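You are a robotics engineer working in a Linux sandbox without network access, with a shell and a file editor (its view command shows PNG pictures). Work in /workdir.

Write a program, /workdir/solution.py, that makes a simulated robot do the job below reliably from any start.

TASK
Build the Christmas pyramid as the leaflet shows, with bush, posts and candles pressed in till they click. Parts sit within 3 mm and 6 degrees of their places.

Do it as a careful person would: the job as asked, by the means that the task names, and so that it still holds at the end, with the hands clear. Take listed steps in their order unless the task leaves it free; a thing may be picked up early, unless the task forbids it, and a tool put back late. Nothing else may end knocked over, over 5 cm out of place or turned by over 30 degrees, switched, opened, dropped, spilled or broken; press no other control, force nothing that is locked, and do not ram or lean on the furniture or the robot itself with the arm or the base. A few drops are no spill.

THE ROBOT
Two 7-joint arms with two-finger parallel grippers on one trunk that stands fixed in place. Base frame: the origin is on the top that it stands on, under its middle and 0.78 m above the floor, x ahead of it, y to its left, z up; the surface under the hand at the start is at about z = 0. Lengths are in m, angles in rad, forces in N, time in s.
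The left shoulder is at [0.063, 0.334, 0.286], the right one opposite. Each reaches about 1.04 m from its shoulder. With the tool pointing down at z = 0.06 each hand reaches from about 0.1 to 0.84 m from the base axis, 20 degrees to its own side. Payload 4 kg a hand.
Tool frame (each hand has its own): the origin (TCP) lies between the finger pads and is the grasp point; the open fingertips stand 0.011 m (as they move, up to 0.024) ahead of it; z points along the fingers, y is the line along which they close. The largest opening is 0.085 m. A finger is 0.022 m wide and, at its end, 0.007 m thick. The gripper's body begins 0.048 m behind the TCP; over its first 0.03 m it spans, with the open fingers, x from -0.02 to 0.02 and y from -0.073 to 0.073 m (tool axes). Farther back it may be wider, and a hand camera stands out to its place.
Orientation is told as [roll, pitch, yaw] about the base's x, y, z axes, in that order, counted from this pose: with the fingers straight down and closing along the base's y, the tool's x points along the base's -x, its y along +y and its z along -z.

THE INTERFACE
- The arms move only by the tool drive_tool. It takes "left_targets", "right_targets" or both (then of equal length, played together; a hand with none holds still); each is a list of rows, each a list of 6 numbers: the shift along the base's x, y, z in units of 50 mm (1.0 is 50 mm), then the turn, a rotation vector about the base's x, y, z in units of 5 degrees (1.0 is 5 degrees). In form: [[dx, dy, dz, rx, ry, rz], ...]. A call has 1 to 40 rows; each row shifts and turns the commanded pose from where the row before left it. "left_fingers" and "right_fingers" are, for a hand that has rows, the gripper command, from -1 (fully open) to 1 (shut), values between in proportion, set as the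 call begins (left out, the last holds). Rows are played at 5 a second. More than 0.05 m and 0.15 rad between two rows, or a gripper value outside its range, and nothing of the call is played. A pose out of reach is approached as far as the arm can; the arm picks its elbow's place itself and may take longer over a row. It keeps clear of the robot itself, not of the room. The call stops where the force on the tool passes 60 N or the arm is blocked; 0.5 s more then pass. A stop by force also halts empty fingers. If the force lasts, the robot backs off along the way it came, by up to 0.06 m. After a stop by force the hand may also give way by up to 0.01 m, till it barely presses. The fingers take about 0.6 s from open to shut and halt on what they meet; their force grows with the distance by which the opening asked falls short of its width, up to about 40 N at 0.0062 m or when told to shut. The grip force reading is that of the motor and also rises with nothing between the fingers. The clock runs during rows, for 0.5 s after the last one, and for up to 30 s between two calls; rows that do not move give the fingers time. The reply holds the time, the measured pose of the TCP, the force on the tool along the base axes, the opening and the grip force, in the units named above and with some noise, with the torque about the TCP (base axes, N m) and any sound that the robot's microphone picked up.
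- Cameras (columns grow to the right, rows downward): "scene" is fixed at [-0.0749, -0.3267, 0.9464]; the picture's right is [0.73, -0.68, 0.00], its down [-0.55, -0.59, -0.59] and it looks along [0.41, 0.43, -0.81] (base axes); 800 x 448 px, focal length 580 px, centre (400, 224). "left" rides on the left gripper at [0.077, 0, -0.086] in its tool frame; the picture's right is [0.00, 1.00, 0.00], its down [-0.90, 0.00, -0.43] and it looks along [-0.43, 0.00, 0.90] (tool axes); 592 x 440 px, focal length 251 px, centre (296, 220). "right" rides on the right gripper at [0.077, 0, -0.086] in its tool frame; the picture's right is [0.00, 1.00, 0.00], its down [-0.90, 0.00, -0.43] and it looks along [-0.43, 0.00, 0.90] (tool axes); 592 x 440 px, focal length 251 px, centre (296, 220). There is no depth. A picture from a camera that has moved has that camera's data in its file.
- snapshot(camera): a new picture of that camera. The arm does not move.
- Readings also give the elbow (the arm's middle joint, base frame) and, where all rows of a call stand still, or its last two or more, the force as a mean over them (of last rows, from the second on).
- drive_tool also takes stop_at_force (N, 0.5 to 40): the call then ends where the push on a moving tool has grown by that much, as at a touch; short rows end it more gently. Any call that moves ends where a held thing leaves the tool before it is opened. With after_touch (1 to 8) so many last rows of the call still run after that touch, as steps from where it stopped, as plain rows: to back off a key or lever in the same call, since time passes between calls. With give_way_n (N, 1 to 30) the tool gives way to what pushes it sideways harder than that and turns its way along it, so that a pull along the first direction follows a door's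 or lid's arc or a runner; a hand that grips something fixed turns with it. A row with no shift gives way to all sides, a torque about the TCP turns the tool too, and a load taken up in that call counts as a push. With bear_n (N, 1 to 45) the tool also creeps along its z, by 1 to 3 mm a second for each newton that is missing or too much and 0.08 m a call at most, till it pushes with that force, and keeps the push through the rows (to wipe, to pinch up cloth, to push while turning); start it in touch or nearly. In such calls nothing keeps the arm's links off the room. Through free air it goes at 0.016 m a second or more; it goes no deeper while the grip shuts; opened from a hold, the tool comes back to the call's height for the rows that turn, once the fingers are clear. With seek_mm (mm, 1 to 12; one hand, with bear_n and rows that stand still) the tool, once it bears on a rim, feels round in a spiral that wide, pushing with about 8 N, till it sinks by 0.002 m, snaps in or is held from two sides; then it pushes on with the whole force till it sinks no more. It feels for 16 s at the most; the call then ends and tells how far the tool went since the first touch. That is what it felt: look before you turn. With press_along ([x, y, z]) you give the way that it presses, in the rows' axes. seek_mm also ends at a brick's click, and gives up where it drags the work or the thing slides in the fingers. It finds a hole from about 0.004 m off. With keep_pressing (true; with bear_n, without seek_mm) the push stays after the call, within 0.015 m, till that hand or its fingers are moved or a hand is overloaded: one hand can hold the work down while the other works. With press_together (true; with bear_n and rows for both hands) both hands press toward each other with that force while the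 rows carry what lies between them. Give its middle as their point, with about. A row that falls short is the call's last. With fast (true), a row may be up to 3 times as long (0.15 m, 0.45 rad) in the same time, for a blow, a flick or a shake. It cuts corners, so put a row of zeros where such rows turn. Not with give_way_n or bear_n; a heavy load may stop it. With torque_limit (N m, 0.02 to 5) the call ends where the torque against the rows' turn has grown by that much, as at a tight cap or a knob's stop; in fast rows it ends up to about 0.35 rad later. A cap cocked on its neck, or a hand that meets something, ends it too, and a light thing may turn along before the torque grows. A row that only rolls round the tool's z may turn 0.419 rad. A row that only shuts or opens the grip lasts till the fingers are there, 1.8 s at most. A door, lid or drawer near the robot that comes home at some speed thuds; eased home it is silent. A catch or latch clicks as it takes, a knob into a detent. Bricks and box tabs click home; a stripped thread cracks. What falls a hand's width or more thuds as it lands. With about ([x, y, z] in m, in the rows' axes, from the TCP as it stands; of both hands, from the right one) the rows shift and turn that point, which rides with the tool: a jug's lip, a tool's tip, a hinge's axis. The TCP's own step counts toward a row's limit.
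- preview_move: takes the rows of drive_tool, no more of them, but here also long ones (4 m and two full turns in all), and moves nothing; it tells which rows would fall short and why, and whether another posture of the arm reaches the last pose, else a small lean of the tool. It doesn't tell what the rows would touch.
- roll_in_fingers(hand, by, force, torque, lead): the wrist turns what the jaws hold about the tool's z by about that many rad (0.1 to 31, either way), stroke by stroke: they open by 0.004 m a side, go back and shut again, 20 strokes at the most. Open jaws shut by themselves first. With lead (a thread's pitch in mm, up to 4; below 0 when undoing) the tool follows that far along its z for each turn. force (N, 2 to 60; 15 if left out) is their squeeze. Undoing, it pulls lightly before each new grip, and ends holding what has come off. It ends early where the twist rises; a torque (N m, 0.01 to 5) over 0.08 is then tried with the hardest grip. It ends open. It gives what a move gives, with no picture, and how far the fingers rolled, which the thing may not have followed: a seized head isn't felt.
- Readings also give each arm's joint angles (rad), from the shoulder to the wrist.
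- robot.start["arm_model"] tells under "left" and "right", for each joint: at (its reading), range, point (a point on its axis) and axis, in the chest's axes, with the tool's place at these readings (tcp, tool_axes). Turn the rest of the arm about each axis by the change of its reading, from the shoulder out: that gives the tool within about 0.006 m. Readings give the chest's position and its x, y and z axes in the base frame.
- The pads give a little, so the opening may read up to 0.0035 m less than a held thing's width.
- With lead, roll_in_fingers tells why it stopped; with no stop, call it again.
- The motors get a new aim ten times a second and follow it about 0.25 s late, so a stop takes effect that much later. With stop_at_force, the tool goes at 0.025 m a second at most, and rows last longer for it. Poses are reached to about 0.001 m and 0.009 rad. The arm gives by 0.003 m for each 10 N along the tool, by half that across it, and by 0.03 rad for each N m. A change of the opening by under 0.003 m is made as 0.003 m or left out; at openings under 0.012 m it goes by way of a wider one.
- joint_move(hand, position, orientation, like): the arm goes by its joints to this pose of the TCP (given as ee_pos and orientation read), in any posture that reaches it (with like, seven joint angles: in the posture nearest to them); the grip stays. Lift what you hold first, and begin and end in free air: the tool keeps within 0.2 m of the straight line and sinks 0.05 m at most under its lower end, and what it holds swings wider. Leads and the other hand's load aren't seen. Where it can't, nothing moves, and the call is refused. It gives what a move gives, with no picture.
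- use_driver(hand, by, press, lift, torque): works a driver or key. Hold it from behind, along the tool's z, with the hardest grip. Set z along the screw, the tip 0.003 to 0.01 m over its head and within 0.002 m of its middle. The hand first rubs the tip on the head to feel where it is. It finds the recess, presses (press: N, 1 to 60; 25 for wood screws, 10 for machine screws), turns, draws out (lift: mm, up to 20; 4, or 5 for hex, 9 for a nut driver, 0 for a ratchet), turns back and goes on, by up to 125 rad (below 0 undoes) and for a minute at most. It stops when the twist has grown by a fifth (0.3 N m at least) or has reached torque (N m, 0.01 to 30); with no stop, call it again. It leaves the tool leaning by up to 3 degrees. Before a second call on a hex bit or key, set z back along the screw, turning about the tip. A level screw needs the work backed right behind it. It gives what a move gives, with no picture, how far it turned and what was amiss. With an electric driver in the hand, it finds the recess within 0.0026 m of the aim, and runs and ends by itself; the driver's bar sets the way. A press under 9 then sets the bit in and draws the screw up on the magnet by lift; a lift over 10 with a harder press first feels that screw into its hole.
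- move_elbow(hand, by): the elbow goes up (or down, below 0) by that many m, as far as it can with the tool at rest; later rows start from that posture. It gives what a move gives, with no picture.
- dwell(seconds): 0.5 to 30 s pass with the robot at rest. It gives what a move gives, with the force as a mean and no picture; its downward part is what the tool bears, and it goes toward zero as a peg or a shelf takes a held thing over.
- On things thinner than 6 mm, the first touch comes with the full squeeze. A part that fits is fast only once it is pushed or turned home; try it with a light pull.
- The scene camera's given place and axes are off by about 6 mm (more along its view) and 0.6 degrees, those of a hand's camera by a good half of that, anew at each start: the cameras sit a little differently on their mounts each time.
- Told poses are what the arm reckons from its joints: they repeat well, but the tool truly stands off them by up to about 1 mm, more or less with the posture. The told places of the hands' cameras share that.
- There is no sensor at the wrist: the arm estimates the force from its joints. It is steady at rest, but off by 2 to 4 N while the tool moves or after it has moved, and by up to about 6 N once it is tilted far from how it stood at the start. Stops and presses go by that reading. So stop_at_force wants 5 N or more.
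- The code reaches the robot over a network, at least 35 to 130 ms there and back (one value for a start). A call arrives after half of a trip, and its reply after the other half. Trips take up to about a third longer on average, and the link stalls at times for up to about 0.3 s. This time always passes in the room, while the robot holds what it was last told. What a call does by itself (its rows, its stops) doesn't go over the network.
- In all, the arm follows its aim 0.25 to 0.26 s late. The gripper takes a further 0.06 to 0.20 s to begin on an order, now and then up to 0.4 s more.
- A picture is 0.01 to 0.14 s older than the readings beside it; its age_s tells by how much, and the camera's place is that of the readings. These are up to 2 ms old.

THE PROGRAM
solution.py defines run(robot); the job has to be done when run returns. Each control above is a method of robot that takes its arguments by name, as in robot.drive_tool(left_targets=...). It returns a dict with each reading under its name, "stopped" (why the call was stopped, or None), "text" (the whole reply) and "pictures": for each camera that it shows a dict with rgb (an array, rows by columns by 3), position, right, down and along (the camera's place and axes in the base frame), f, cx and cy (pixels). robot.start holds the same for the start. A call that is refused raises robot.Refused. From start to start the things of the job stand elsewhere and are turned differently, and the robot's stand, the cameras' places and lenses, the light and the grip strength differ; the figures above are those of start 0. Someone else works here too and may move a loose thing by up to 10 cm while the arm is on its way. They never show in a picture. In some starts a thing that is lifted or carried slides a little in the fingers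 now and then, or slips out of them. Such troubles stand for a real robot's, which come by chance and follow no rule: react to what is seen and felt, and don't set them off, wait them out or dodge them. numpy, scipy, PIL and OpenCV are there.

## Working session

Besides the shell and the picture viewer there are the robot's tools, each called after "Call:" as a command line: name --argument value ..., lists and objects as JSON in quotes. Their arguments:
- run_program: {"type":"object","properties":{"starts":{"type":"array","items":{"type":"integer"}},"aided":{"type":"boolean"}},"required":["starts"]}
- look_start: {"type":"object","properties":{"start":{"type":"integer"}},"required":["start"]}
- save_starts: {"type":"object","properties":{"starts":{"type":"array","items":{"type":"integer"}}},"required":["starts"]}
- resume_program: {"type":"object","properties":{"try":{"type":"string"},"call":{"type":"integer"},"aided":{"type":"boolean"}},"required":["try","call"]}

Start 0 reads:
t: 0.0
left_ee_pos: [0.4905, 0.3951, 0.2564]
left_orientation: [0.002, -0.002, 0.0]
left_wrist_force: [0.0, 0.0, 0.0]
left_moment: [0.0, 0.0, 0.0]
left_grip_width: 0.0851
left_finger_force: 0.1
left_joint angles: [0.637, 0.576, 1.269, 1.63, -0.56, 1.354, -2.431]
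left_elbow: [0.254, 0.1988, 0.636]
right_ee_pos: [0.4539, -0.0739, 0.3477]
right_orientation: [0.0, 0.0, 0.0]
right_wrist_force: [0.0, 0.0, 0.0]
right_moment: [0.0, 0.0, 0.0]
right_grip_width: 0.0851
right_finger_force: 0.2
right_joint angles: [0.387, 0.398, -0.298, 1.244, 0.115, 1.513, 2.473]
right_elbow: [0.2119, -0.2741, 0.674]
chest position: [0.0, -0.0001, 0.2858]
chest axes: [[1.0, 0.0004, 0.0], [-0.0004, 1.0, 0.0], [0.0, 0.0, 1.0]]
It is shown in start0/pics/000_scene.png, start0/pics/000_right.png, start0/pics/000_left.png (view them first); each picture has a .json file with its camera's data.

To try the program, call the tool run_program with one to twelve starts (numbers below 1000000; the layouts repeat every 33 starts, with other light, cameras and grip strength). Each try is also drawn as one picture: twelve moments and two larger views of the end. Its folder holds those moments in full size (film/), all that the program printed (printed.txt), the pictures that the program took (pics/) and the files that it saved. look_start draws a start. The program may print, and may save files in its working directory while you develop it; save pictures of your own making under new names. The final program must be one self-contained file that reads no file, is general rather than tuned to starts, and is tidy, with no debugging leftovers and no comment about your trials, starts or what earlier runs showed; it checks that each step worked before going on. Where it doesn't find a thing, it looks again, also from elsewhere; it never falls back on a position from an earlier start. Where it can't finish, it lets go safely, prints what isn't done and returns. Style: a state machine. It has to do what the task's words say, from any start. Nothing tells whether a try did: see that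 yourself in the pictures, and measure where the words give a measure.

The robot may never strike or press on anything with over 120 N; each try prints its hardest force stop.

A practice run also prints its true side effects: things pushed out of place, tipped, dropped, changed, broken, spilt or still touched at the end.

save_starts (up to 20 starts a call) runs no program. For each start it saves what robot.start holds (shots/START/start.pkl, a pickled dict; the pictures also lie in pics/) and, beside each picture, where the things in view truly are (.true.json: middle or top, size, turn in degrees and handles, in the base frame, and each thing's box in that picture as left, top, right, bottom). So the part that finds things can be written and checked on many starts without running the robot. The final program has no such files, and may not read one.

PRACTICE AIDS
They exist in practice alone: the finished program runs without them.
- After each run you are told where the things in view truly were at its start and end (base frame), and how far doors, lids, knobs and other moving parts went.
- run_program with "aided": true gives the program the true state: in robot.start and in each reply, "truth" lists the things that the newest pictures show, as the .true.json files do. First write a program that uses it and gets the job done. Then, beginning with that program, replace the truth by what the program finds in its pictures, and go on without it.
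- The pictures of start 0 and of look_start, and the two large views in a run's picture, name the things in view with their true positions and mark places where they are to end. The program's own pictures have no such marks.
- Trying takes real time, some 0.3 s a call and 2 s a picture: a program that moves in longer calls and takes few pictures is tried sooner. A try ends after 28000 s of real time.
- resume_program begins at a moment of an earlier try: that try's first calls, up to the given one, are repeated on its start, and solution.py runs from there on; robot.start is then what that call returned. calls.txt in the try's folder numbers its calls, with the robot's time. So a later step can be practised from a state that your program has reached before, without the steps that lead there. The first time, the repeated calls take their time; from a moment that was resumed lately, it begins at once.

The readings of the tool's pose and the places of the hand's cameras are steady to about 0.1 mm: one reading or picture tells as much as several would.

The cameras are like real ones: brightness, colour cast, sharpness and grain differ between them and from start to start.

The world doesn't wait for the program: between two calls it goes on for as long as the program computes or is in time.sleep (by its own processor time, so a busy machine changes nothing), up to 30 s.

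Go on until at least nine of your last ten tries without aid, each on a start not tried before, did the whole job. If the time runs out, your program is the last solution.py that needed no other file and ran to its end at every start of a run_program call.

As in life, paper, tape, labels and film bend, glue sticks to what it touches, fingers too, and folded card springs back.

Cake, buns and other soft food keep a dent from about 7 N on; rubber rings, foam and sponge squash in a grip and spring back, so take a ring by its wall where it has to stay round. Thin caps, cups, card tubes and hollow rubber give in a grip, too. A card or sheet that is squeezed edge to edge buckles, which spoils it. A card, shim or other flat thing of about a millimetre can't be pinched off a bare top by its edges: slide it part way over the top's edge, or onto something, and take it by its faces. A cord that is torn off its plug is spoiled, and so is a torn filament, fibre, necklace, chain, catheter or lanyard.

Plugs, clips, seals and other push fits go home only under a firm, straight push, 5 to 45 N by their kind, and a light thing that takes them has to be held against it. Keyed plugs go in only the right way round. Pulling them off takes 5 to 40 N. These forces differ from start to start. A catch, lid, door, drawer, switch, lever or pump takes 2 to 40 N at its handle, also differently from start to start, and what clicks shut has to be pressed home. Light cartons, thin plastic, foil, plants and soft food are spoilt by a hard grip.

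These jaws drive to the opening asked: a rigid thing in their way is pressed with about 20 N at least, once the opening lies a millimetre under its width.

```bash
cd /workdir && ls -laR . | head -50 && cat start0/pics/*.json; nproc; free -g; python3 -c "import sys,cv2,scipy,numpy;print(sys.version,cv2.__version__,scipy.__version__,numpy.__version__)"
```

```text
.:
total 16
drwxr-xr-x  4 agent agent 4096 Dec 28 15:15 .
drwxr-xr-x 22 root  root  4096 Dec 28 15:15 ..
drwxr-xr-x  2 agent agent 4096 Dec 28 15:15 pics
drwxr-xr-x  3 agent agent 4096 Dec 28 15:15 start0

./pics:
total 8
drwxr-xr-x 2 agent agent 4096 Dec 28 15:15 .
drwxr-xr-x 4 agent agent 4096 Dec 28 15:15 ..

./start0:
total 12
drwxr-xr-x 3 agent agent 4096 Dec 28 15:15 .
drwxr-xr-x 4 agent agent 4096 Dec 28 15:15 ..
drwxr-xr-x 2 agent agent 4096 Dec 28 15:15 pics

./start0/pics:
total 1200
drwxr-xr-x 2 agent agent   4096 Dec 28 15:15 .
drwxr-xr-x 3 agent agent   4096 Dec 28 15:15 ..
-rw-r--r-- 1 agent agent    194 Jan  1  1970 000_left.json
-rw-r--r-- 1 agent agent 322700 Jan  1  1970 000_left.png
-rw-r--r-- 1 agent agent    193 Jan  1  1970 000_right.json
-rw-r--r-- 1 agent agent 340985 Jan  1  1970 000_right.png
-rw-r--r-- 1 agent agent    197 Jan  1  1970 000_scene.json
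-rw-r--r-- 1 agent agent 539659 Jan  1  1970 000_scene.png
{"position": [0.413, 0.3957, 0.3417], "right": [0.0002, 1.0, 0.0021], "down": [0.9018, -0.0011, 0.4321], "along": [0.4321, 0.0018, -0.9018], "f": 250.6, "cx": 296.0, "cy": 220.0, "age_s": 0.116}{"position": [0.3773, -0.0738, 0.4335], "right": [-0.001, 1.0, -0.0], "down": [0.9021, 0.0009, 0.4315], "along": [0.4315, 0.0004, -0.9021], "f": 250.6, "cx": 296.0, "cy": 220.0, "age_s": 0.098}{"position": [-0.0749, -0.3267, 0.9464], "right": [0.729, -0.6846, 0.0], "down": [-0.5512, -0.587, -0.593], "along": [0.4059, 0.4323, -0.8052], "f": 579.9, "cx": 400.0, "cy": 224.0, "age_s": 0.119}2
               total        used        free      shared  buff/cache   available
Mem:               3           0           3           0           0           3
Swap:              0           0           0
3.13.15 (main, Aug  5 2026, 12:25:43) [GCC 15.3.0] 4.12.0 1.16.1 2.3.5
```

View /workdir/start0/pics/000_scene.png

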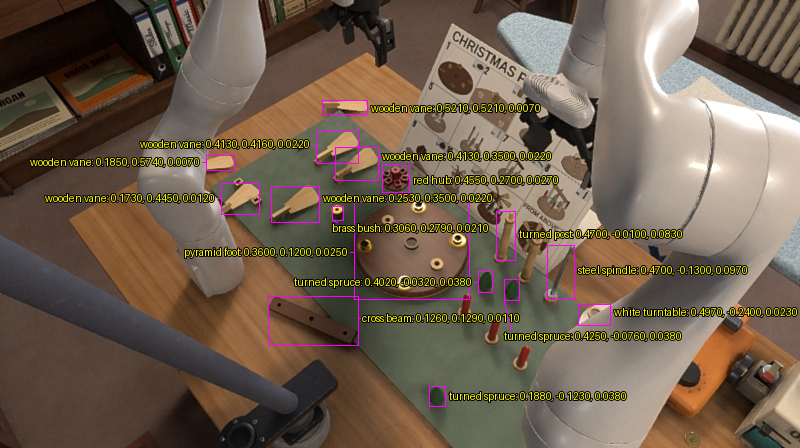

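View /workdir/start0/pics/000_right.png

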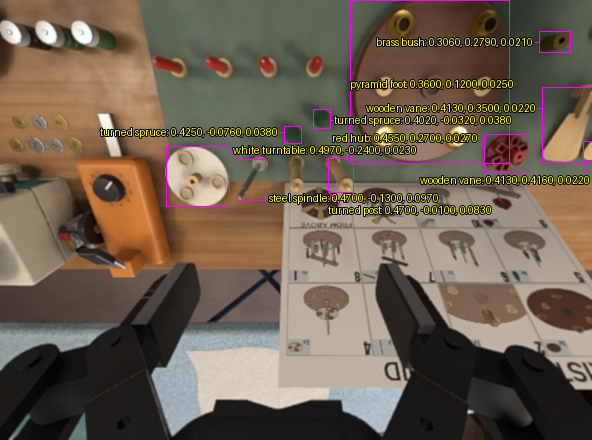

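View /workdir/start0/pics/000_left.png

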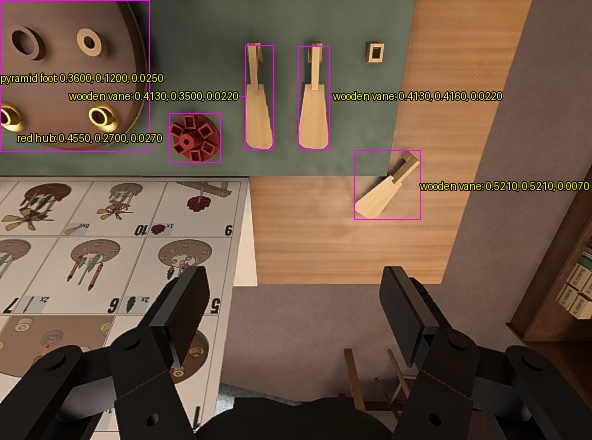

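Call:
save_starts --starts '[0,1,2,3,4,5,6,7,8,9,10,11,12,13,14,15,16,17,18,19]'

```text
shots/0: start.pkl, pics/000_scene.true.json, pics/000_right.true.json, pics/000_left.true.json
shots/1: start.pkl, pics/000_scene.true.json, pics/000_right.true.json, pics/000_left.true.json
shots/2: start.pkl, pics/000_scene.true.json, pics/000_right.true.json, pics/000_left.true.json
shots/3: start.pkl, pics/000_scene.true.json, pics/000_right.true.json, pics/000_left.true.json
shots/4: start.pkl, pics/000_scene.true.json, pics/000_right.true.json, pics/000_left.true.json
shots/5: start.pkl, pics/000_scene.true.json, pics/000_right.true.json, pics/000_left.true.json
shots/6: start.pkl, pics/000_scene.true.json, pics/000_right.true.json, pics/000_left.true.json
shots/7: start.pkl, pics/000_scene.true.json, pics/000_right.true.json, pics/000_left.true.json
shots/8: start.pkl, pics/000_scene.true.json, pics/000_right.true.json, pics/000_left.true.json
shots/9: start.pkl, pics/000_scene.true.json, pics/000_right.true.json, pics/000_left.true.json
shots/10: start.pkl, pics/000_scene.true.json, pics/000_right.true.json, pics/000_left.true.json
shots/11: start.pkl, pics/000_scene.true.json, pics/000_right.true.json, pics/000_left.true.json
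shots/12: start.pkl, pics/000_scene.true.json, pics/000_right.true.json, pics/000_left.true.json
shots/13: start.pkl, pics/000_scene.true.json, pics/000_right.true.json, pics/000_left.true.json
shots/14: start.pkl, pics/000_scene.true.json, pics/000_right.true.json, pics/000_left.true.json
shots/15: start.pkl, pics/000_scene.true.json, pics/000_right.true.json, pics/000_left.true.json
shots/16: start.pkl, pics/000_scene.true.json, pics/000_right.true.json, pics/000_left.true.json
shots/17: start.pkl, pics/000_scene.true.json, pics/000_right.true.json, pics/000_left.true.json
shots/18: start.pkl, pics/000_scene.true.json, pics/000_right.true.json, pics/000_left.true.json
shots/19: start.pkl, pics/000_scene.true.json, pics/000_right.true.json, pics/000_left.true.json
```

```bash
cd /workdir && ls -R shots | head -30; ls pics | head; cat shots/0/*.true.json pics/*0*scene*.true.json 2>/dev/null | head -100
```

```text
shots:
0
1
10
11
12
13
14
15
16
17
18
19
2
3
4
5
6
7
8
9

shots/0:
pics
start.pkl

shots/0/pics:
000_left.json
000_left.png
000_left.true.json
```

```bash
cd /workdir && for c in scene right left; do cat shots/0/pics/000_$c.true.json; echo; echo; done; python3 -c "
import pickle
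d=pickle.load(open('shots/0/start.pkl','rb'))
for k,v in d.items():
    if k!='pictures': print(k,':',v)
print({k:{a:(b if a!='rgb' else b.shape) for a,b in v.items()} for k,v in d['pictures'].items()})
"
```

```text
{"time_s": 0.0, "things": [{"name": "pyramid foot", "centre": [0.36, 0.12, 0.025], "size": [0.22, 0.22, 0.031], "yaw": -90.0, "tilt": 0, "foot_top_z": [0.009, 0.04], "box": [354, 201, 469, 299]}, {"name": "steel spindle", "centre": [0.47, -0.13, 0.097], "size": [0.018, 0.018, 0.176], "yaw": -90.0, "tilt": 0, "foot_top_z": [0.009, 0.185], "box": [547, 245, 574, 299]}, {"name": "white turntable", "centre": [0.497, -0.24, 0.023], "size": [0.104, 0.104, 0.028], "yaw": -69.0, "tilt": 0, "foot_top_z": [0.009, 0.037], "box": [578, 304, 610, 325]}, {"name": "turned spruce", "centre": [0.402, -0.032, 0.038], "size": [0.026, 0.026, 0.058], "yaw": -90.0, "tilt": 0, "foot_top_z": [0.009, 0.067], "box": [478, 271, 492, 292]}, {"name": "turned spruce", "centre": [0.425, -0.076, 0.038], "size": [0.026, 0.026, 0.058], "yaw": 155.0, "tilt": 0, "foot_top_z": [0.009, 0.067], "box": [504, 279, 519, 300]}, {"name": "turned spruce", "centre": [0.188, -0.123, 0.038], "size": [0.026, 0.026, 0.058], "yaw": 102.0, "tilt": 0, "foot_top_z": [0.009, 0.067], "box": [429, 386, 445, 406]}, {"name": "cross beam", "centre": [0.126, 0.129, 0.011], "size": [0.17, 0.026, 0.011], "yaw": -68.0, "tilt": 7, "foot_top_z": [0.0, 0.022], "box": [268, 296, 358, 345]}, {"name": "red hub", "centre": [0.455, 0.27, 0.027], "size": [0.058, 0.058, 0.036], "yaw": -90.0, "tilt": 0, "foot_top_z": [0.009, 0.045], "box": [382, 165, 409, 192]}, {"name": "wooden vane", "centre": [0.185, 0.574, 0.007], "size": [0.037, 0.105, 0.03], "yaw": -102.0, "tilt": 33, "foot_top_z": [-0.024, 0.037], "box": [206, 155, 234, 170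]}, {"name": "wooden vane", "centre": [0.173, 0.445, 0.012], "size": [0.037, 0.105, 0.03], "yaw": -80.0, "tilt": 24, "foot_top_z": [-0.013, 0.037], "box": [221, 183, 259, 214]}, {"name": "wooden vane", "centre": [0.253, 0.35, 0.022], "size": [0.037, 0.105, 0.03], "yaw": -90.0, "tilt": 3, "foot_top_z": [0.005, 0.04], "box": [271, 186, 319, 222]}, {"name": "wooden vane", "centre": [0.521, 0.521, 0.007], "size": [0.037, 0.105, 0.03], "yaw": -117.0, "tilt": 33, "foot_top_z": [-0.024, 0.037], "box": [322, 100, 367, 114]}, {"name": "wooden vane", "centre": [0.413, 0.416, 0.022], "size": [0.037, 0.105, 0.03], "yaw": -90.0, "tilt": 3, "foot_top_z": [0.005, 0.04], "box": [316, 131, 358, 163]}, {"name": "wooden vane", "centre": [0.413, 0.35, 0.022], "size": [0.037, 0.105, 0.03], "yaw": -90.0, "tilt": 3, "foot_top_z": [0.005, 0.04], "box": [335, 147, 378, 180]}, {"name": "brass bush", "centre": [0.306, 0.279, 0.021], "size": [0.02, 0.02, 0.023], "yaw": -42.0, "tilt": 0, "foot_top_z": [0.009, 0.032], "box": [332, 206, 343, 220]}, {"name": "turned post", "centre": [0.47, -0.01, 0.083], "size": [0.017, 0.017, 0.147], "yaw": -90.0, "tilt": 0, "foot_top_z": [0.009, 0.156], "box": [496, 211, 515, 260]}]}

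{"time_s": 0.0, "things": [{"name": "pyramid foot", "centre": [0.36, 0.12, 0.025], "size": [0.22, 0.22, 0.031], "yaw": -90.0, "tilt": 0, "foot_top_z": [0.009, 0.04], "box": [350, 0, 509, 163]}, {"name": "steel spindle", "centre": [0.47, -0.13, 0.097], "size": [0.018, 0.018, 0.176], "yaw": -90.0, "tilt": 0, "foot_top_z": [0.009, 0.185], "box": [237, 159, 265, 200]}, {"name": "white turntable", "centre": [0.497, -0.24, 0.023], "size": [0.104, 0.104, 0.028], "yaw": -69.0, "tilt": 0, "foot_top_z": [0.009, 0.037], "box": [166, 146, 229, 206]}, {"name": "turned spruce", "centre": [0.402, -0.032, 0.038], "size": [0.026, 0.026, 0.058], "yaw": -90.0, "tilt": 0, "foot_top_z": [0.009, 0.067], "box": [313, 109, 330, 128]}, {"name": "turned spruce", "centre": [0.425, -0.076, 0.038], "size": [0.026, 0.026, 0.058], "yaw": 155.0, "tilt": 0, "foot_top_z": [0.009, 0.067], "box": [284, 126, 301, 143]}, {"name": "turned spruce", "centre": [0.188, -0.123, 0.038], "size": [0.026, 0.026, 0.058], "yaw": 102.0, "tilt": 0, "foot_top_z": [0.009, 0.067]}, {"name": "cross beam", "centre": [0.126, 0.129, 0.011], "size": [0.17, 0.026, 0.011], "yaw": -68.0, "tilt": 7, "foot_top_z": [0.0, 0.022]}, {"name": "red hub", "centre": [0.455, 0.27, 0.027], "size": [0.058, 0.058, 0.036], "yaw": -90.0, "tilt": 0, "foot_top_z": [0.009, 0.045], "box": [484, 134, 529, 172]}, {"name": "wooden vane", "centre": [0.185, 0.574, 0.007], "size": [0.037, 0.105, 0.03], "yaw": -102.0, "tilt": 33, "foot_top_z": [-0.024, 0.037]}, {"name": "wooden vane", "centre": [0.173, 0.445, 0.012], "size": [0.037, 0.105, 0.03], "yaw": -80.0, "tilt": 24, "foot_top_z": [-0.013, 0.037]}, {"name": "wooden vane", "centre": [0.253, 0.35, 0.022], "size": [0.037, 0.105, 0.03], "yaw": -90.0, "tilt": 3, "foot_top_z": [0.005, 0.04]}, {"name": "wooden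 vane", "centre": [0.521, 0.521, 0.007], "size": [0.037, 0.105, 0.03], "yaw": -117.0, "tilt": 33, "foot_top_z": [-0.024, 0.037]}, {"name": "wooden vane", "centre": [0.413, 0.416, 0.022], "size": [0.037, 0.105, 0.03], "yaw": -90.0, "tilt": 3, "foot_top_z": [0.005, 0.04], "box": [583, 141, 592, 160]}, {"name": "wooden vane", "centre": [0.413, 0.35, 0.022], "size": [0.037, 0.105, 0.03], "yaw": -90.0, "tilt": 3, "foot_top_z": [0.005, 0.04], "box": [542, 87, 592, 162]}, {"name": "brass bush", "centre": [0.306, 0.279, 0.021], "size": [0.02, 0.02, 0.023], "yaw": -42.0, "tilt": 0, "foot_top_z": [0.009, 0.032], "box": [539, 31, 570, 52]}, {"name": "turned post", "centre": [0.47, -0.01, 0.083], "size": [0.017, 0.017, 0.147], "yaw": -90.0, "tilt": 0, "foot_top_z": [0.009, 0.156], "box": [328, 158, 353, 192]}]}

{"time_s": 0.0, "things": [{"name": "pyramid foot", "centre": [0.36, 0.12, 0.025], "size": [0.22, 0.22, 0.031], "yaw": -90.0, "tilt": 0, "foot_top_z": [0.009, 0.04], "box": [0, 0, 149, 151]}, {"name": "steel spindle", "centre": [0.47, -0.13, 0.097], "size": [0.018, 0.018, 0.176], "yaw": -90.0, "tilt": 0, "foot_top_z": [0.009, 0.185]}, {"name": "white turntable", "centre": [0.497, -0.24, 0.023], "size": [0.104, 0.104, 0.028], "yaw": -69.0, "tilt": 0, "foot_top_z": [0.009, 0.037]}, {"name": "turned spruce", "centre": [0.402, -0.032, 0.038], "size": [0.026, 0.026, 0.058], "yaw": -90.0, "tilt": 0, "foot_top_z": [0.009, 0.067]}, {"name": "turned spruce", "centre": [0.425, -0.076, 0.038], "size": [0.026, 0.026, 0.058], "yaw": 155.0, "tilt": 0, "foot_top_z": [0.009, 0.067]}, {"name": "turned spruce", "centre": [0.188, -0.123, 0.038], "size": [0.026, 0.026, 0.058], "yaw": 102.0, "tilt": 0, "foot_top_z": [0.009, 0.067]}, {"name": "cross beam", "centre": [0.126, 0.129, 0.011], "size":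 [0.17, 0.026, 0.011], "yaw": -68.0, "tilt": 7, "foot_top_z": [0.0, 0.022]}, {"name": "red hub", "centre": [0.455, 0.27, 0.027], "size": [0.058, 0.058, 0.036], "yaw": -90.0, "tilt": 0, "foot_top_z": [0.009, 0.045], "box": [169, 113, 220, 162]}, {"name": "wooden vane", "centre": [0.185, 0.574, 0.007], "size": [0.037, 0.105, 0.03], "yaw": -102.0, "tilt": 33, "foot_top_z": [-0.024, 0.037]}, {"name": "wooden vane", "centre": [0.173, 0.445, 0.012], "size": [0.037, 0.105, 0.03], "yaw": -80.0, "tilt": 24, "foot_top_z": [-0.013, 0.037]}, {"name": "wooden vane", "centre": [0.253, 0.35, 0.022], "size": [0.037, 0.105, 0.03], "yaw": -90.0, "tilt": 3, "foot_top_z": [0.005, 0.04]}, {"name": "wooden vane", "centre": [0.521, 0.521, 0.007], "size": [0.037, 0.105, 0.03], "yaw": -117.0, "tilt": 33, "foot_top_z": [-0.024, 0.037], "box": [354, 150, 420, 219]}, {"name": "wooden vane", "centre": [0.413, 0.416, 0.022], "size": [0.037, 0.105, 0.03], "yaw": -90.0, "tilt": 3, "foot_top_z": [0.005, 0.04], "box": [298, 46, 329, 149]}, {"name": "wooden vane", "centre": [0.413, 0.35, 0.022], "size": [0.037, 0.105, 0.03], "yaw": -90.0, "tilt": 3, "foot_top_z": [0.005, 0.04], "box": [245, 45, 273, 149]}, {"name": "brass bush", "centre": [0.306, 0.279, 0.021], "size": [0.02, 0.02, 0.023], "yaw": -42.0, "tilt": 0, "foot_top_z": [0.009, 0.032]}, {"name": "turned post", "centre": [0.47, -0.01, 0.083], "size": [0.017, 0.017, 0.147], "yaw": -90.0, "tilt": 0, "foot_top_z": [0.009, 0.156]}]}

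stopped : None
text : t: 0.0
left_ee_pos: [0.4905, 0.3951, 0.2564]
left_orientation: [0.002, -0.002, 0.0]
left_wrist_force: [0.0, 0.0, 0.0]
left_moment: [0.0, 0.0, 0.0]
left_grip_width: 0.0851
left_finger_force: 0.1
left_joint angles: [0.637, 0.576, 1.269, 1.63, -0.56, 1.354, -2.431]
left_elbow: [0.254, 0.1988, 0.636]
right_ee_pos: [0.4539, -0.0739, 0.3477]
right_orientation: [0.0, 0.0, 0.0]
right_wrist_force: [0.0, 0.0, 0.0]
right_moment: [0.0, 0.0, 0.0]
right_grip_width: 0.0851
right_finger_force: 0.2
right_joint angles: [0.387, 0.398, -0.298, 1.244, 0.115, 1.513, 2.473]
right_elbow: [0.2119, -0.2741, 0.674]
chest position: [0.0, -0.0001, 0.2858]
chest axes: [[1.0, 0.0004, 0.0], [-0.0004, 1.0, 0.0], [0.0, 0.0, 1.0]]
t : 0.0
left_ee_pos : [0.4905, 0.3951, 0.2564]
left_orientation : [0.002, -0.002, 0.0]
left_wrist_force : [0.0, 0.0, 0.0]
left_moment : [0.0, 0.0, 0.0]
left_grip_width : 0.0851
left_finger_force : 0.1
left_joint angles : [0.637, 0.576, 1.269, 1.63, -0.56, 1.354, -2.431]
left_elbow : [0.254, 0.1988, 0.636]
right_ee_pos : [0.4539, -0.0739, 0.3477]
right_orientation : [0.0, 0.0, 0.0]
right_wrist_force : [0.0, 0.0, 0.0]
right_moment : [0.0, 0.0, 0.0]
right_grip_width : 0.0851
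right_finger_force : 0.2
right_joint angles : [0.387, 0.398, -0.298, 1.244, 0.115, 1.513, 2.473]
right_elbow : [0.2119, -0.2741, 0.674]
chest position : [0.0, -0.0001, 0.2858]
chest axes : [[1.0, 0.0004, 0.0], [-0.0004, 1.0, 0.0], [0.0, 0.0, 1.0]]
arm_model : {'left': {'at': [0.63757, 0.57526, 1.2692, 1.63049, -0.55955, 1.35507, -2.43089], 'range': [[-3.05433, 3.05433], [-2.19911, 2.19911], [-3.05433, 3.05433], [0.03491, 2.53073], [-3.05433, 3.05433], [-2.04204, 2.04204], [-3.05433, 3.05433]], 'point': [[0.06, 0.33, -0.1283], [0.0632, 0.3343, 0.0], [0.159, 0.2713, 0.1766], [0.2539, 0.1986, 0.3498], [0.4114, 0.3269, 0.3024], [0.49, 0.3942, 0.28], [0.4904, 0.3945, 0.1126]], 'axis': [[0.0, 0.0, -1.0], [0.5952, 0.8036, 0.0], [0.4372, -0.3238, 0.839], [-0.467, 0.7156, 0.5195], [0.7412, 0.6371, -0.2113], [-0.6517, 0.7585, 0.0008], [0.0016, 0.0024, -1.0]], 'slides': [False, False, False, False, False, False, False], 'tcp': [0.4906, 0.3948, -0.0295], 'tool_axes': [[-1.0, 0.0008, -0.0016], [0.0008, 1.0, 0.0024], [0.0016, 0.0024, -1.0]]}, 'right': {'at': [0.38676, 0.39846, -0.29845, 1.24512, 0.11449, 1.51337, 2.47226], 'range': [[-3.05433, 3.05433], [-2.19911, 2.19911], [-3.05433, 3.05433], [0.03491, 2.53073], [-3.05433, 3.05433], [-2.04204, 2.04204], [-3.05433, 3.05433]], 'point': [[0.06, -0.33, -0.1283], [0.062, -0.335, 0.0], [0.14, -0.3101, 0.1939], [0.2118, -0.2743, 0.3886], [0.371, -0.1402, 0.3775], [0.4538, -0.0744, 0.3715], [0.4538, -0.0741, 0.204]], 'axis': [[0.0, 0.0, 1.0], [-0.3772, 0.9261, 0.0], [-0.3594, -0.1464, -0.9216], [-0.6115, 0.783, 0.1141], [-0.7828, -0.6196, 0.0566], [-0.6206, 0.7841, 0.0001], [-0.0007, -0.0006, 1.0]], 'slides': [False, False, False, False, False, False, False], 'tcp': [0.4539, -0.0741, 0.062], 'tool_axes': [[-1.0, -0.0002, -0.0007], [-0.0002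, 1.0, 0.0006], [0.0007, 0.0006, -1.0]]}}
{'scene': {'position': array([-0.0749, -0.3267,  0.9464]), 'right': array([ 0.729 , -0.6846,  0.    ]), 'down': array([-0.5512, -0.587 , -0.593 ]), 'along': array([ 0.4059,  0.4323, -0.8052]), 'f': 579.9, 'cx': 400.0, 'cy': 224.0, 'age_s': 0.119, 'rgb': (448, 800, 3)}, 'right': {'position': array([ 0.3773, -0.0738,  0.4335]), 'right': array([-0.001,  1.   , -0.   ]), 'down': array([9.021e-01, 9.000e-04, 4.315e-01]), 'along': array([ 4.315e-01,  4.000e-04, -9.021e-01]), 'f': 250.6, 'cx': 296.0, 'cy': 220.0, 'age_s': 0.098, 'rgb': (440, 592, 3)}, 'left': {'position': array([0.413 , 0.3957, 0.3417]), 'right': array([2.0e-04, 1.0e+00, 2.1e-03]), 'down': array([ 0.9018, -0.0011,  0.4321]), 'along': array([ 0.4321,  0.0018, -0.9018]), 'f': 250.6, 'cx': 296.0, 'cy': 220.0, 'age_s': 0.116, 'rgb': (440, 592, 3)}}
```

```bash
cd /workdir && mkdir -p v && python3 -c "
import cv2,numpy as np
for j,S in enumerate([(0,1,2,3),(4,5,6,7),(8,9,10,11)]):
    ims=[cv2.imread(f'shots/{s}/pics/000_scene.png') for s in S]
    cv2.imwrite(f'v/m{j}.png',np.vstack([np.hstack(ims[:2]),np.hstack(ims[2:])]))
"
```

```text
(no output)
```

View /workdir/v/m0.png

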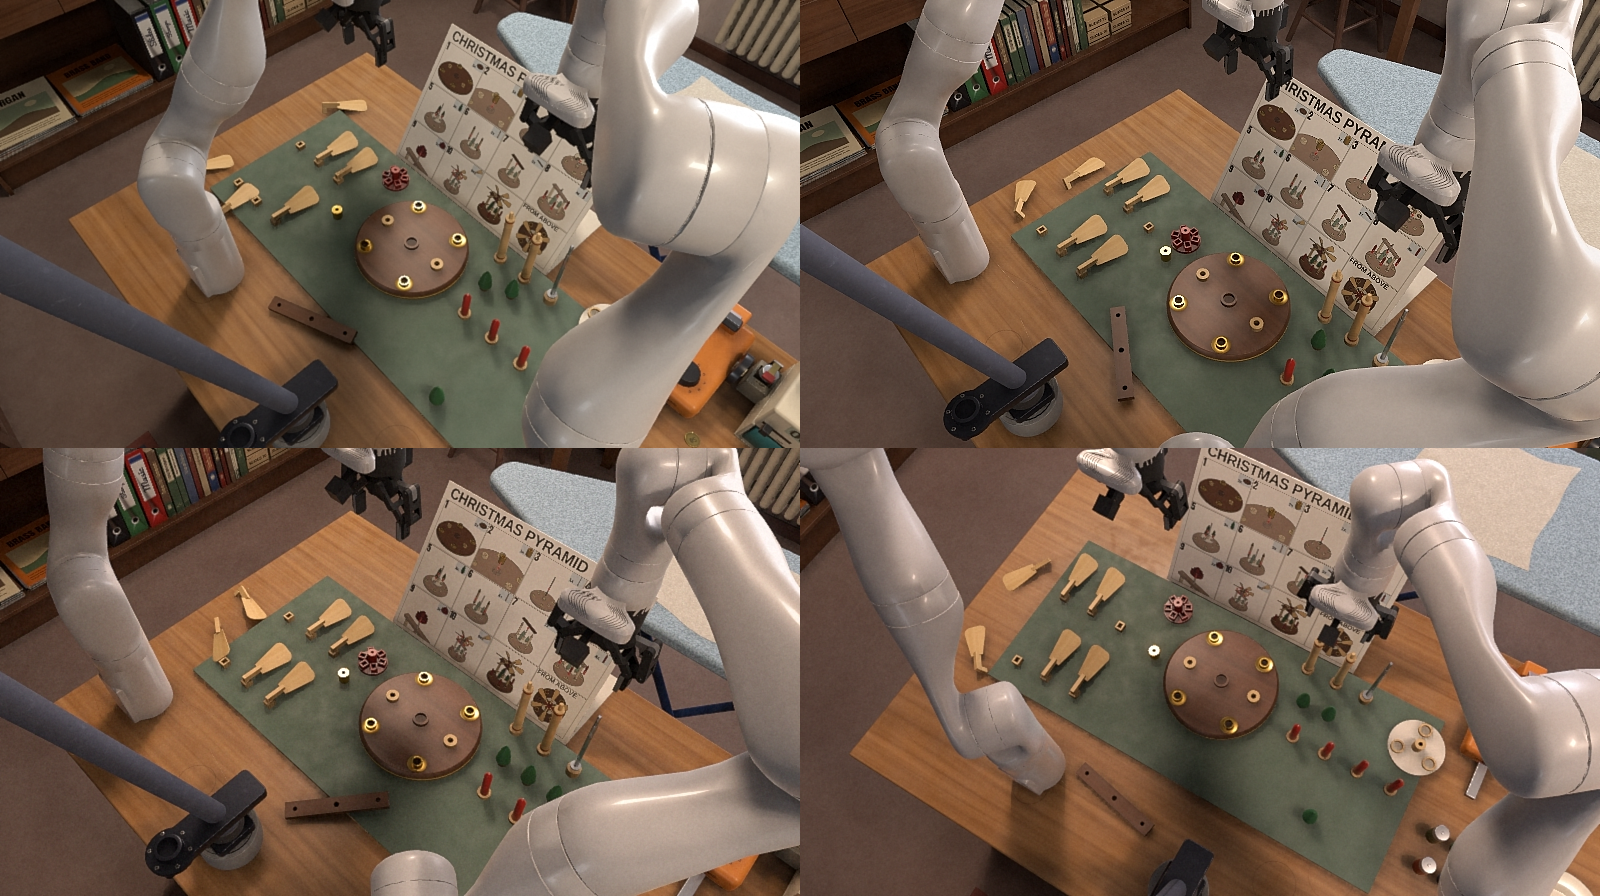

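View /workdir/v/m1.png

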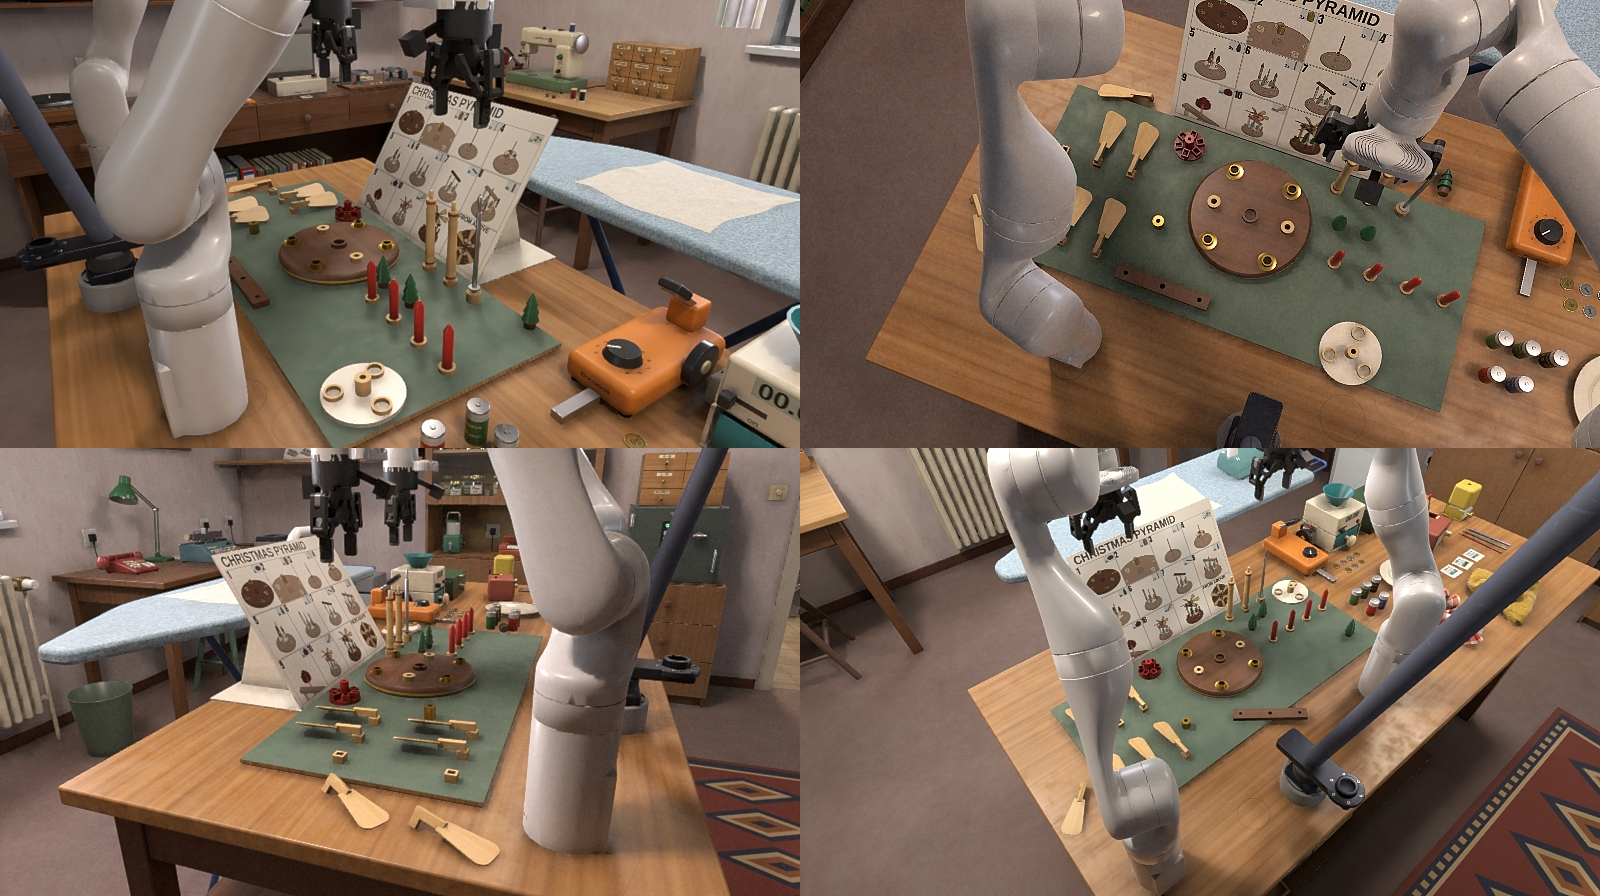

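```bash
cd /workdir && cat > tab.py <<'E'
import json,glob,collections,pickle,sys
T=collections.defaultdict(list)
for s in range(0,20):
    seen={}
    for c in ('scene','left','right'):
        for t in json.load(open(f'shots/{s}/pics/000_{c}.true.json'))['things']:
            seen[(t['name'],tuple(t.get('centre',t.get('top',[]))))]=t
    for (n,c),t in seen.items(): T[n].append((s,c,t.get('yaw'),t.get('tilt'),t['size']))
for n,l in T.items():
    print(n,set(tuple(x[4]) for x in l))
    if n=='wooden vane':
        print('  '+'; '.join(f"{s}:{c[0]:.3f},{c[1]:.3f},{c[2]:.3f} y{y:.0f} t{t}" for s,c,y,t,_ in l if t>5))
        print('  '+'; '.join(f"{s}:{c[0]:.3f},{c[1]:.3f},{c[2]:.3f} y{y:.0f} t{t}" for s,c,y,t,_ in l if t<=5 and s<5))
    else: print('  '+'; '.join(f"{s}:{c[0]:.3f},{c[1]:.3f},{c[2]:.3f} y{y:.0f} t{t}" for s,c,y,t,_ in l))
E
python3 tab.py
```

```text
pyramid foot {(0.22, 0.22, 0.031)}
  0:0.360,0.120,0.025 y-90 t0; 1:0.360,-0.080,0.025 y-90 t0; 2:0.360,-0.080,0.025 y-90 t0; 3:0.360,0.120,0.025 y-90 t0; 4:0.360,-0.080,0.025 y-90 t0; 5:0.360,0.120,0.025 y-90 t0; 6:0.360,-0.080,0.025 y-90 t0; 7:0.360,-0.080,0.025 y-90 t0; 8:0.360,0.120,0.025 y-90 t0; 9:0.360,-0.080,0.025 y-90 t0; 10:0.360,0.120,0.025 y-90 t0; 11:0.360,-0.030,0.025 y-90 t0; 12:0.360,-0.080,0.025 y-90 t0; 13:0.360,0.120,0.025 y-90 t0; 14:0.360,0.120,0.025 y-90 t0; 15:0.360,-0.080,0.025 y-90 t0; 16:0.360,0.120,0.025 y-90 t0; 17:0.360,-0.080,0.025 y-90 t0; 18:0.360,-0.080,0.025 y-90 t0; 19:0.360,-0.080,0.025 y-90 t0
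steel spindle {(0.018, 0.018, 0.176)}
  0:0.470,-0.130,0.097 y-90 t0; 1:0.470,-0.330,0.097 y-90 t0; 2:0.470,-0.330,0.097 y-90 t0; 3:0.470,-0.130,0.097 y-90 t0; 4:0.470,-0.330,0.097 y-90 t0; 5:0.470,-0.130,0.097 y-90 t0; 6:0.470,-0.330,0.097 y-90 t0; 7:0.470,-0.330,0.097 y-90 t0; 8:0.470,-0.130,0.097 y-90 t0; 9:0.470,-0.330,0.097 y-90 t0; 10:0.470,-0.130,0.097 y-90 t0; 11:0.470,-0.280,0.097 y-90 t0; 12:0.470,-0.330,0.097 y-90 t0; 13:0.470,-0.130,0.097 y-90 t0; 14:0.470,-0.130,0.097 y-90 t0; 15:0.470,-0.330,0.097 y-90 t0; 16:0.470,-0.130,0.097 y-90 t0; 17:0.470,-0.330,0.097 y-90 t0; 18:0.470,-0.330,0.097 y-90 t0; 19:0.470,-0.330,0.097 y-90 t0
white turntable {(0.104, 0.104, 0.028)}
  0:0.497,-0.240,0.023 y-69 t0; 1:0.522,-0.431,0.021 y-4 t8; 2:0.253,-0.440,0.023 y178 t0; 3:0.430,-0.251,0.023 y88 t0; 4:0.222,-0.422,0.023 y128 t0; 5:0.195,-0.115,0.023 y-35 t0; 6:0.518,-0.421,0.021 y81 t8; 7:0.442,-0.423,0.023 y-90 t0; 8:0.206,-0.156,0.023 y85 t0; 9:0.442,-0.423,0.023 y-90 t0; 10:0.249,-0.119,0.023 y76 t0; 11:0.485,-0.388,0.023 y5 t0; 12:0.226,-0.413,0.023 y-100 t0; 13:0.442,-0.223,0.023 y-90 t0; 14:0.442,-0.223,0.023 y-90 t0; 15:0.527,-0.421,0.020 y3 t7; 16:0.486,-0.229,0.023 y3 t0; 17:0.477,-0.423,0.023 y-88 t0; 18:0.519,-0.425,0.021 y16 t8; 19:0.503,-0.455,0.023 y-90 t0
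turned spruce {(0.026, 0.026, 0.058)}
  0:0.402,-0.032,0.038 y-90 t0; 0:0.425,-0.076,0.038 y155 t0; 0:0.188,-0.123,0.038 y102 t0; 1:0.419,-0.238,0.038 y151 t0; 1:0.378,-0.295,0.038 y-173 t0; 1:0.416,-0.429,0.038 y26 t0; 2:0.402,-0.232,0.038 y-90 t0; 2:0.402,-0.284,0.038 y-90 t0; 2:0.402,-0.336,0.038 y-90 t0; 3:0.402,-0.032,0.038 y-90 t0; 3:0.402,-0.084,0.038 y-90 t0; 3:0.218,-0.136,0.038 y-163 t0; 4:0.372,-0.218,0.038 y11 t0; 4:0.377,-0.290,0.038 y-165 t0; 4:0.493,-0.429,0.038 y133 t0; 5:0.402,-0.032,0.038 y-90 t0; 5:0.402,-0.084,0.038 y-90 t0; 5:0.554,-0.193,0.011 y83 t97; 6:0.402,-0.232,0.038 y-90 t0; 6:0.402,-0.284,0.038 y-90 t0; 6:0.264,-0.527,0.011 y-151 t97; 7:0.402,-0.232,0.038 y-90 t0; 7:0.421,-0.289,0.038 y-91 t0; 7:0.220,-0.415,0.038 y-128 t0; 8:0.402,-0.032,0.038 y-90 t0; 8:0.402,-0.084,0.038 y-90 t0; 8:0.528,-0.208,0.029 y-104 t0; 9:0.402,-0.232,0.038 y-90 t0; 9:0.402,-0.284,0.038 y-90 t0; 9:0.198,-0.331,0.038 y-178 t0; 10:0.402,-0.032,0.038 y-90 t0; 10:0.402,-0.084,0.038 y-90 t0; 10:0.402,-0.136,0.038 y-90 t0; 11:0.380,-0.170,0.038 y114 t0; 11:0.402,-0.234,0.038 y-90 t0; 11:0.196,-0.314,0.038 y18 t0; 12:0.402,-0.232,0.038 y-90 t0; 12:0.402,-0.284,0.038 y-90 t0; 12:0.429,-0.450,0.038 y-75 t0; 13:0.402,-0.032,0.038 y-90 t0; 13:0.402,-0.084,0.038 y-90 t0; 13:0.185,-0.138,0.038 y-142 t0; 14:0.382,-0.019,0.038 y-105 t0; 14:0.374,-0.074,0.038 y140 t0; 14:0.269,-0.110,0.038 y-79 t0; 15:0.375,-0.235,0.038 y-75 t0; 15:0.429,-0.239,0.038 y93 t0; 15:0.200,-0.368,0.038 y-148 t0; 16:0.402,-0.032,0.038 y-90 t0; 16:0.402,-0.084,0.038 y-90 t0; 16:0.242,-0.169,0.038 y164 t0; 17:0.402,-0.232,0.038 y-90 t0; 17:0.402,-0.284,0.038 y-90 t0; 17:0.218,-0.416,0.038 y79 t0; 18:0.402,-0.232,0.038 y-90 t0; 18:0.402,-0.284,0.038 y-90 t0; 18:0.237,-0.357,0.038 y124 t0; 19:0.402,-0.232,0.038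 y-90 t0; 19:0.402,-0.284,0.038 y-90 t0; 19:0.242,-0.402,0.038 y-25 t0
cross beam {(0.17, 0.026, 0.011)}
  0:0.126,0.129,0.011 y-68 t7; 1:0.163,-0.026,0.015 y57 t0; 2:0.151,-0.085,0.014 y138 t7; 3:0.076,0.179,0.006 y-101 t0; 4:0.180,-0.086,0.015 y91 t0; 5:0.190,0.220,0.015 y-90 t0; 7:0.166,-0.065,0.015 y52 t0; 8:0.072,0.145,0.006 y-58 t0; 9:0.169,-0.030,0.015 y-126 t0; 10:0.151,0.208,0.014 y25 t6; 11:0.147,-0.018,0.013 y-122 t8; 12:0.156,-0.021,0.015 y-47 t0; 13:0.190,0.220,0.015 y-90 t0; 14:0.166,0.175,0.015 y97 t0; 15:0.162,-0.130,0.015 y-39 t0; 16:0.163,0.053,0.015 y-72 t0; 17:0.163,-0.055,0.015 y-66 t0; 18:0.150,-0.048,0.013 y-80 t17; 19:0.107,-0.080,0.006 y-82 t0
red hub {(0.058, 0.058, 0.036)}
  0:0.455,0.270,0.027 y-90 t0; 1:0.399,0.080,0.027 y90 t0; 2:0.401,0.080,0.027 y-98 t0; 3:0.455,0.270,0.027 y-90 t0; 4:0.455,0.070,0.027 y-90 t0; 5:0.455,0.270,0.027 y-90 t0; 6:0.455,0.070,0.027 y-90 t0; 7:0.455,0.070,0.027 y-90 t0; 8:0.455,0.270,0.027 y-90 t0; 9:0.455,0.070,0.027 y-90 t0; 10:0.455,0.270,0.027 y-90 t0; 11:0.465,0.134,0.027 y-4 t0; 12:0.455,0.070,0.027 y-90 t0; 13:0.455,0.270,0.027 y-90 t0; 14:0.391,0.275,0.027 y-95 t0; 15:0.402,0.079,0.027 y-101 t0; 16:0.455,0.270,0.027 y-90 t0; 17:0.455,0.070,0.027 y-90 t0; 18:0.455,0.070,0.027 y-90 t0; 19:0.424,0.073,0.027 y176 t0
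wooden vane {(0.037, 0.105, 0.03)}
  0:0.185,0.574,0.007 y-102 t33; 0:0.173,0.445,0.012 y-80 t24; 0:0.521,0.521,0.007 y-117 t33; 1:0.360,0.366,0.007 y-76 t33; 1:0.227,0.389,0.007 y-36 t33; 2:0.332,0.373,0.013 y159 t56; 3:0.188,0.568,0.007 y-40 t33; 3:0.377,0.586,0.007 y64 t33; 4:0.339,0.369,0.007 y74 t33; 5:0.186,0.569,0.007 y136 t33; 5:0.517,0.424,0.010 y9 t8; 6:0.176,0.394,0.007 y76 t33; 6:0.309,0.368,0.007 y65 t33; 7:0.252,0.392,0.007 y48 t33; 8:0.416,0.592,0.007 y47 t33; 8:0.491,0.393,0.012 y59 t24; 9:0.377,0.315,0.011 y-138 t31; 9:0.204,0.385,0.007 y110 t33; 10:0.230,0.563,0.010 y140 t8; 10:0.365,0.580,0.007 y-2 t33; 11:0.212,0.447,0.007 y34 t33; 11:0.430,0.387,0.012 y170 t87; 12:0.236,0.354,0.007 y90 t33; 13:0.173,0.578,0.007 y82 t33; 13:0.314,0.567,0.007 y107 t33; 13:0.502,0.576,0.007 y74 t33; 14:0.185,0.506,0.015 y-178 t7; 14:0.334,0.561,0.010 y134 t11; 15:0.365,0.382,0.007 y-115 t33; 15:0.185,0.386,0.007 y62 t33; 16:0.501,0.517,0.007 y-141 t41; 16:0.262,0.575,0.007 y132 t33; 17:0.429,0.384,0.007 y9 t33; 18:0.284,0.364,0.007 y-127 t33; 18:0.135,0.221,0.008 y-9 t49; 18:0.436,0.396,0.007 y18 t33; 19:0.274,0.374,0.007 y131 t33; 19:0.507,0.360,0.008 y-163 t46; 19:0.463,0.231,0.012 y92 t24
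  0:0.253,0.350,0.022 y-90 t3; 0:0.413,0.416,0.022 y-90 t3; 0:0.413,0.350,0.022 y-90 t3; 1:0.253,0.216,0.022 y-90 t3; 1:0.253,0.150,0.022 y-90 t3; 1:0.413,0.282,0.022 y-90 t3; 1:0.413,0.216,0.022 y-90 t3; 2:0.233,0.336,0.016 y148 t1; 2:0.253,0.216,0.022 y-90 t3; 2:0.253,0.150,0.022 y-90 t3; 2:0.413,0.216,0.022 y-90 t3; 2:0.413,0.150,0.022 y-90 t3; 3:0.253,0.416,0.022 y-90 t3; 3:0.253,0.350,0.022 y-90 t3; 3:0.413,0.482,0.022 y-90 t3; 3:0.413,0.416,0.022 y-90 t3; 4:0.253,0.216,0.022 y-90 t3; 4:0.253,0.150,0.022 y-90 t3; 4:0.413,0.216,0.022 y-90 t3; 4:0.413,0.150,0.022 y-90 t3
brass bush {(0.02, 0.02, 0.023)}
  0:0.306,0.279,0.021 y-42 t0; 1:0.346,0.076,0.021 y177 t0; 2:0.337,0.092,0.021 y163 t0; 3:0.349,0.261,0.021 y-43 t0; 4:0.259,0.097,0.021 y-136 t0; 5:0.294,0.268,0.021 y139 t0; 6:0.287,0.101,0.021 y44 t0; 7:0.266,0.102,0.021 y-168 t0; 8:0.263,0.301,0.021 y17 t0; 9:0.325,0.065,0.021 y-88 t0; 10:0.309,0.260,0.021 y-23 t0; 11:0.307,0.144,0.021 y-134 t0; 12:0.328,0.061,0.021 y121 t0; 13:0.314,0.277,0.021 y93 t0; 14:0.270,0.275,0.021 y-90 t0; 15:0.343,0.098,0.021 y163 t0; 16:0.301,0.287,0.021 y39 t0; 17:0.257,0.101,0.021 y-169 t0; 18:0.265,0.109,0.021 y10 t0; 19:0.345,0.097,0.021 y-75 t0
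turned post {(0.017, 0.017, 0.147)}
  0:0.470,-0.010,0.083 y-90 t0; 1:0.470,-0.210,0.083 y-90 t0; 2:0.470,-0.210,0.083 y-90 t0; 3:0.470,-0.010,0.083 y-90 t0; 4:0.470,-0.210,0.083 y-90 t0; 4:0.470,-0.270,0.083 y-90 t0; 5:0.470,-0.010,0.083 y-90 t0; 6:0.470,-0.210,0.083 y-90 t0; 6:0.470,-0.270,0.083 y-90 t0; 7:0.470,-0.210,0.083 y-90 t0; 8:0.470,-0.010,0.083 y-90 t0; 9:0.470,-0.210,0.083 y-90 t0; 10:0.470,-0.010,0.083 y-90 t0; 11:0.470,-0.160,0.083 y-90 t0; 12:0.470,-0.210,0.083 y-90 t0; 13:0.470,-0.010,0.083 y-90 t0; 14:0.470,-0.010,0.083 y-90 t0; 15:0.470,-0.210,0.083 y-90 t0; 16:0.470,-0.010,0.083 y-90 t0; 17:0.470,-0.210,0.083 y-90 t0; 18:0.470,-0.210,0.083 y-90 t0; 19:0.470,-0.210,0.083 y-90 t0
```

Call:
save_starts --starts '[20,21,22,23,24,25,26,27,28,29,30,31,32]'

```text
shots/20: start.pkl, pics/000_scene.true.json, pics/000_right.true.json, pics/000_left.true.json
shots/21: start.pkl, pics/000_scene.true.json, pics/000_right.true.json, pics/000_left.true.json
shots/22: start.pkl, pics/000_scene.true.json, pics/000_right.true.json, pics/000_left.true.json
shots/23: start.pkl, pics/000_scene.true.json, pics/000_right.true.json, pics/000_left.true.json
shots/24: start.pkl, pics/000_scene.true.json, pics/000_right.true.json, pics/000_left.true.json
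shots/25: start.pkl, pics/000_scene.true.json, pics/000_right.true.json, pics/000_left.true.json
shots/26: start.pkl, pics/000_scene.true.json, pics/000_right.true.json, pics/000_left.true.json
shots/27: start.pkl, pics/000_scene.true.json, pics/000_right.true.json, pics/000_left.true.json
shots/28: start.pkl, pics/000_scene.true.json, pics/000_right.true.json, pics/000_left.true.json
shots/29: start.pkl, pics/000_scene.true.json, pics/000_right.true.json, pics/000_left.true.json
shots/30: start.pkl, pics/000_scene.true.json, pics/000_right.true.json, pics/000_left.true.json
shots/31: start.pkl, pics/000_scene.true.json, pics/000_right.true.json, pics/000_left.true.json
shots/32: start.pkl, pics/000_scene.true.json, pics/000_right.true.json, pics/000_left.true.json
```

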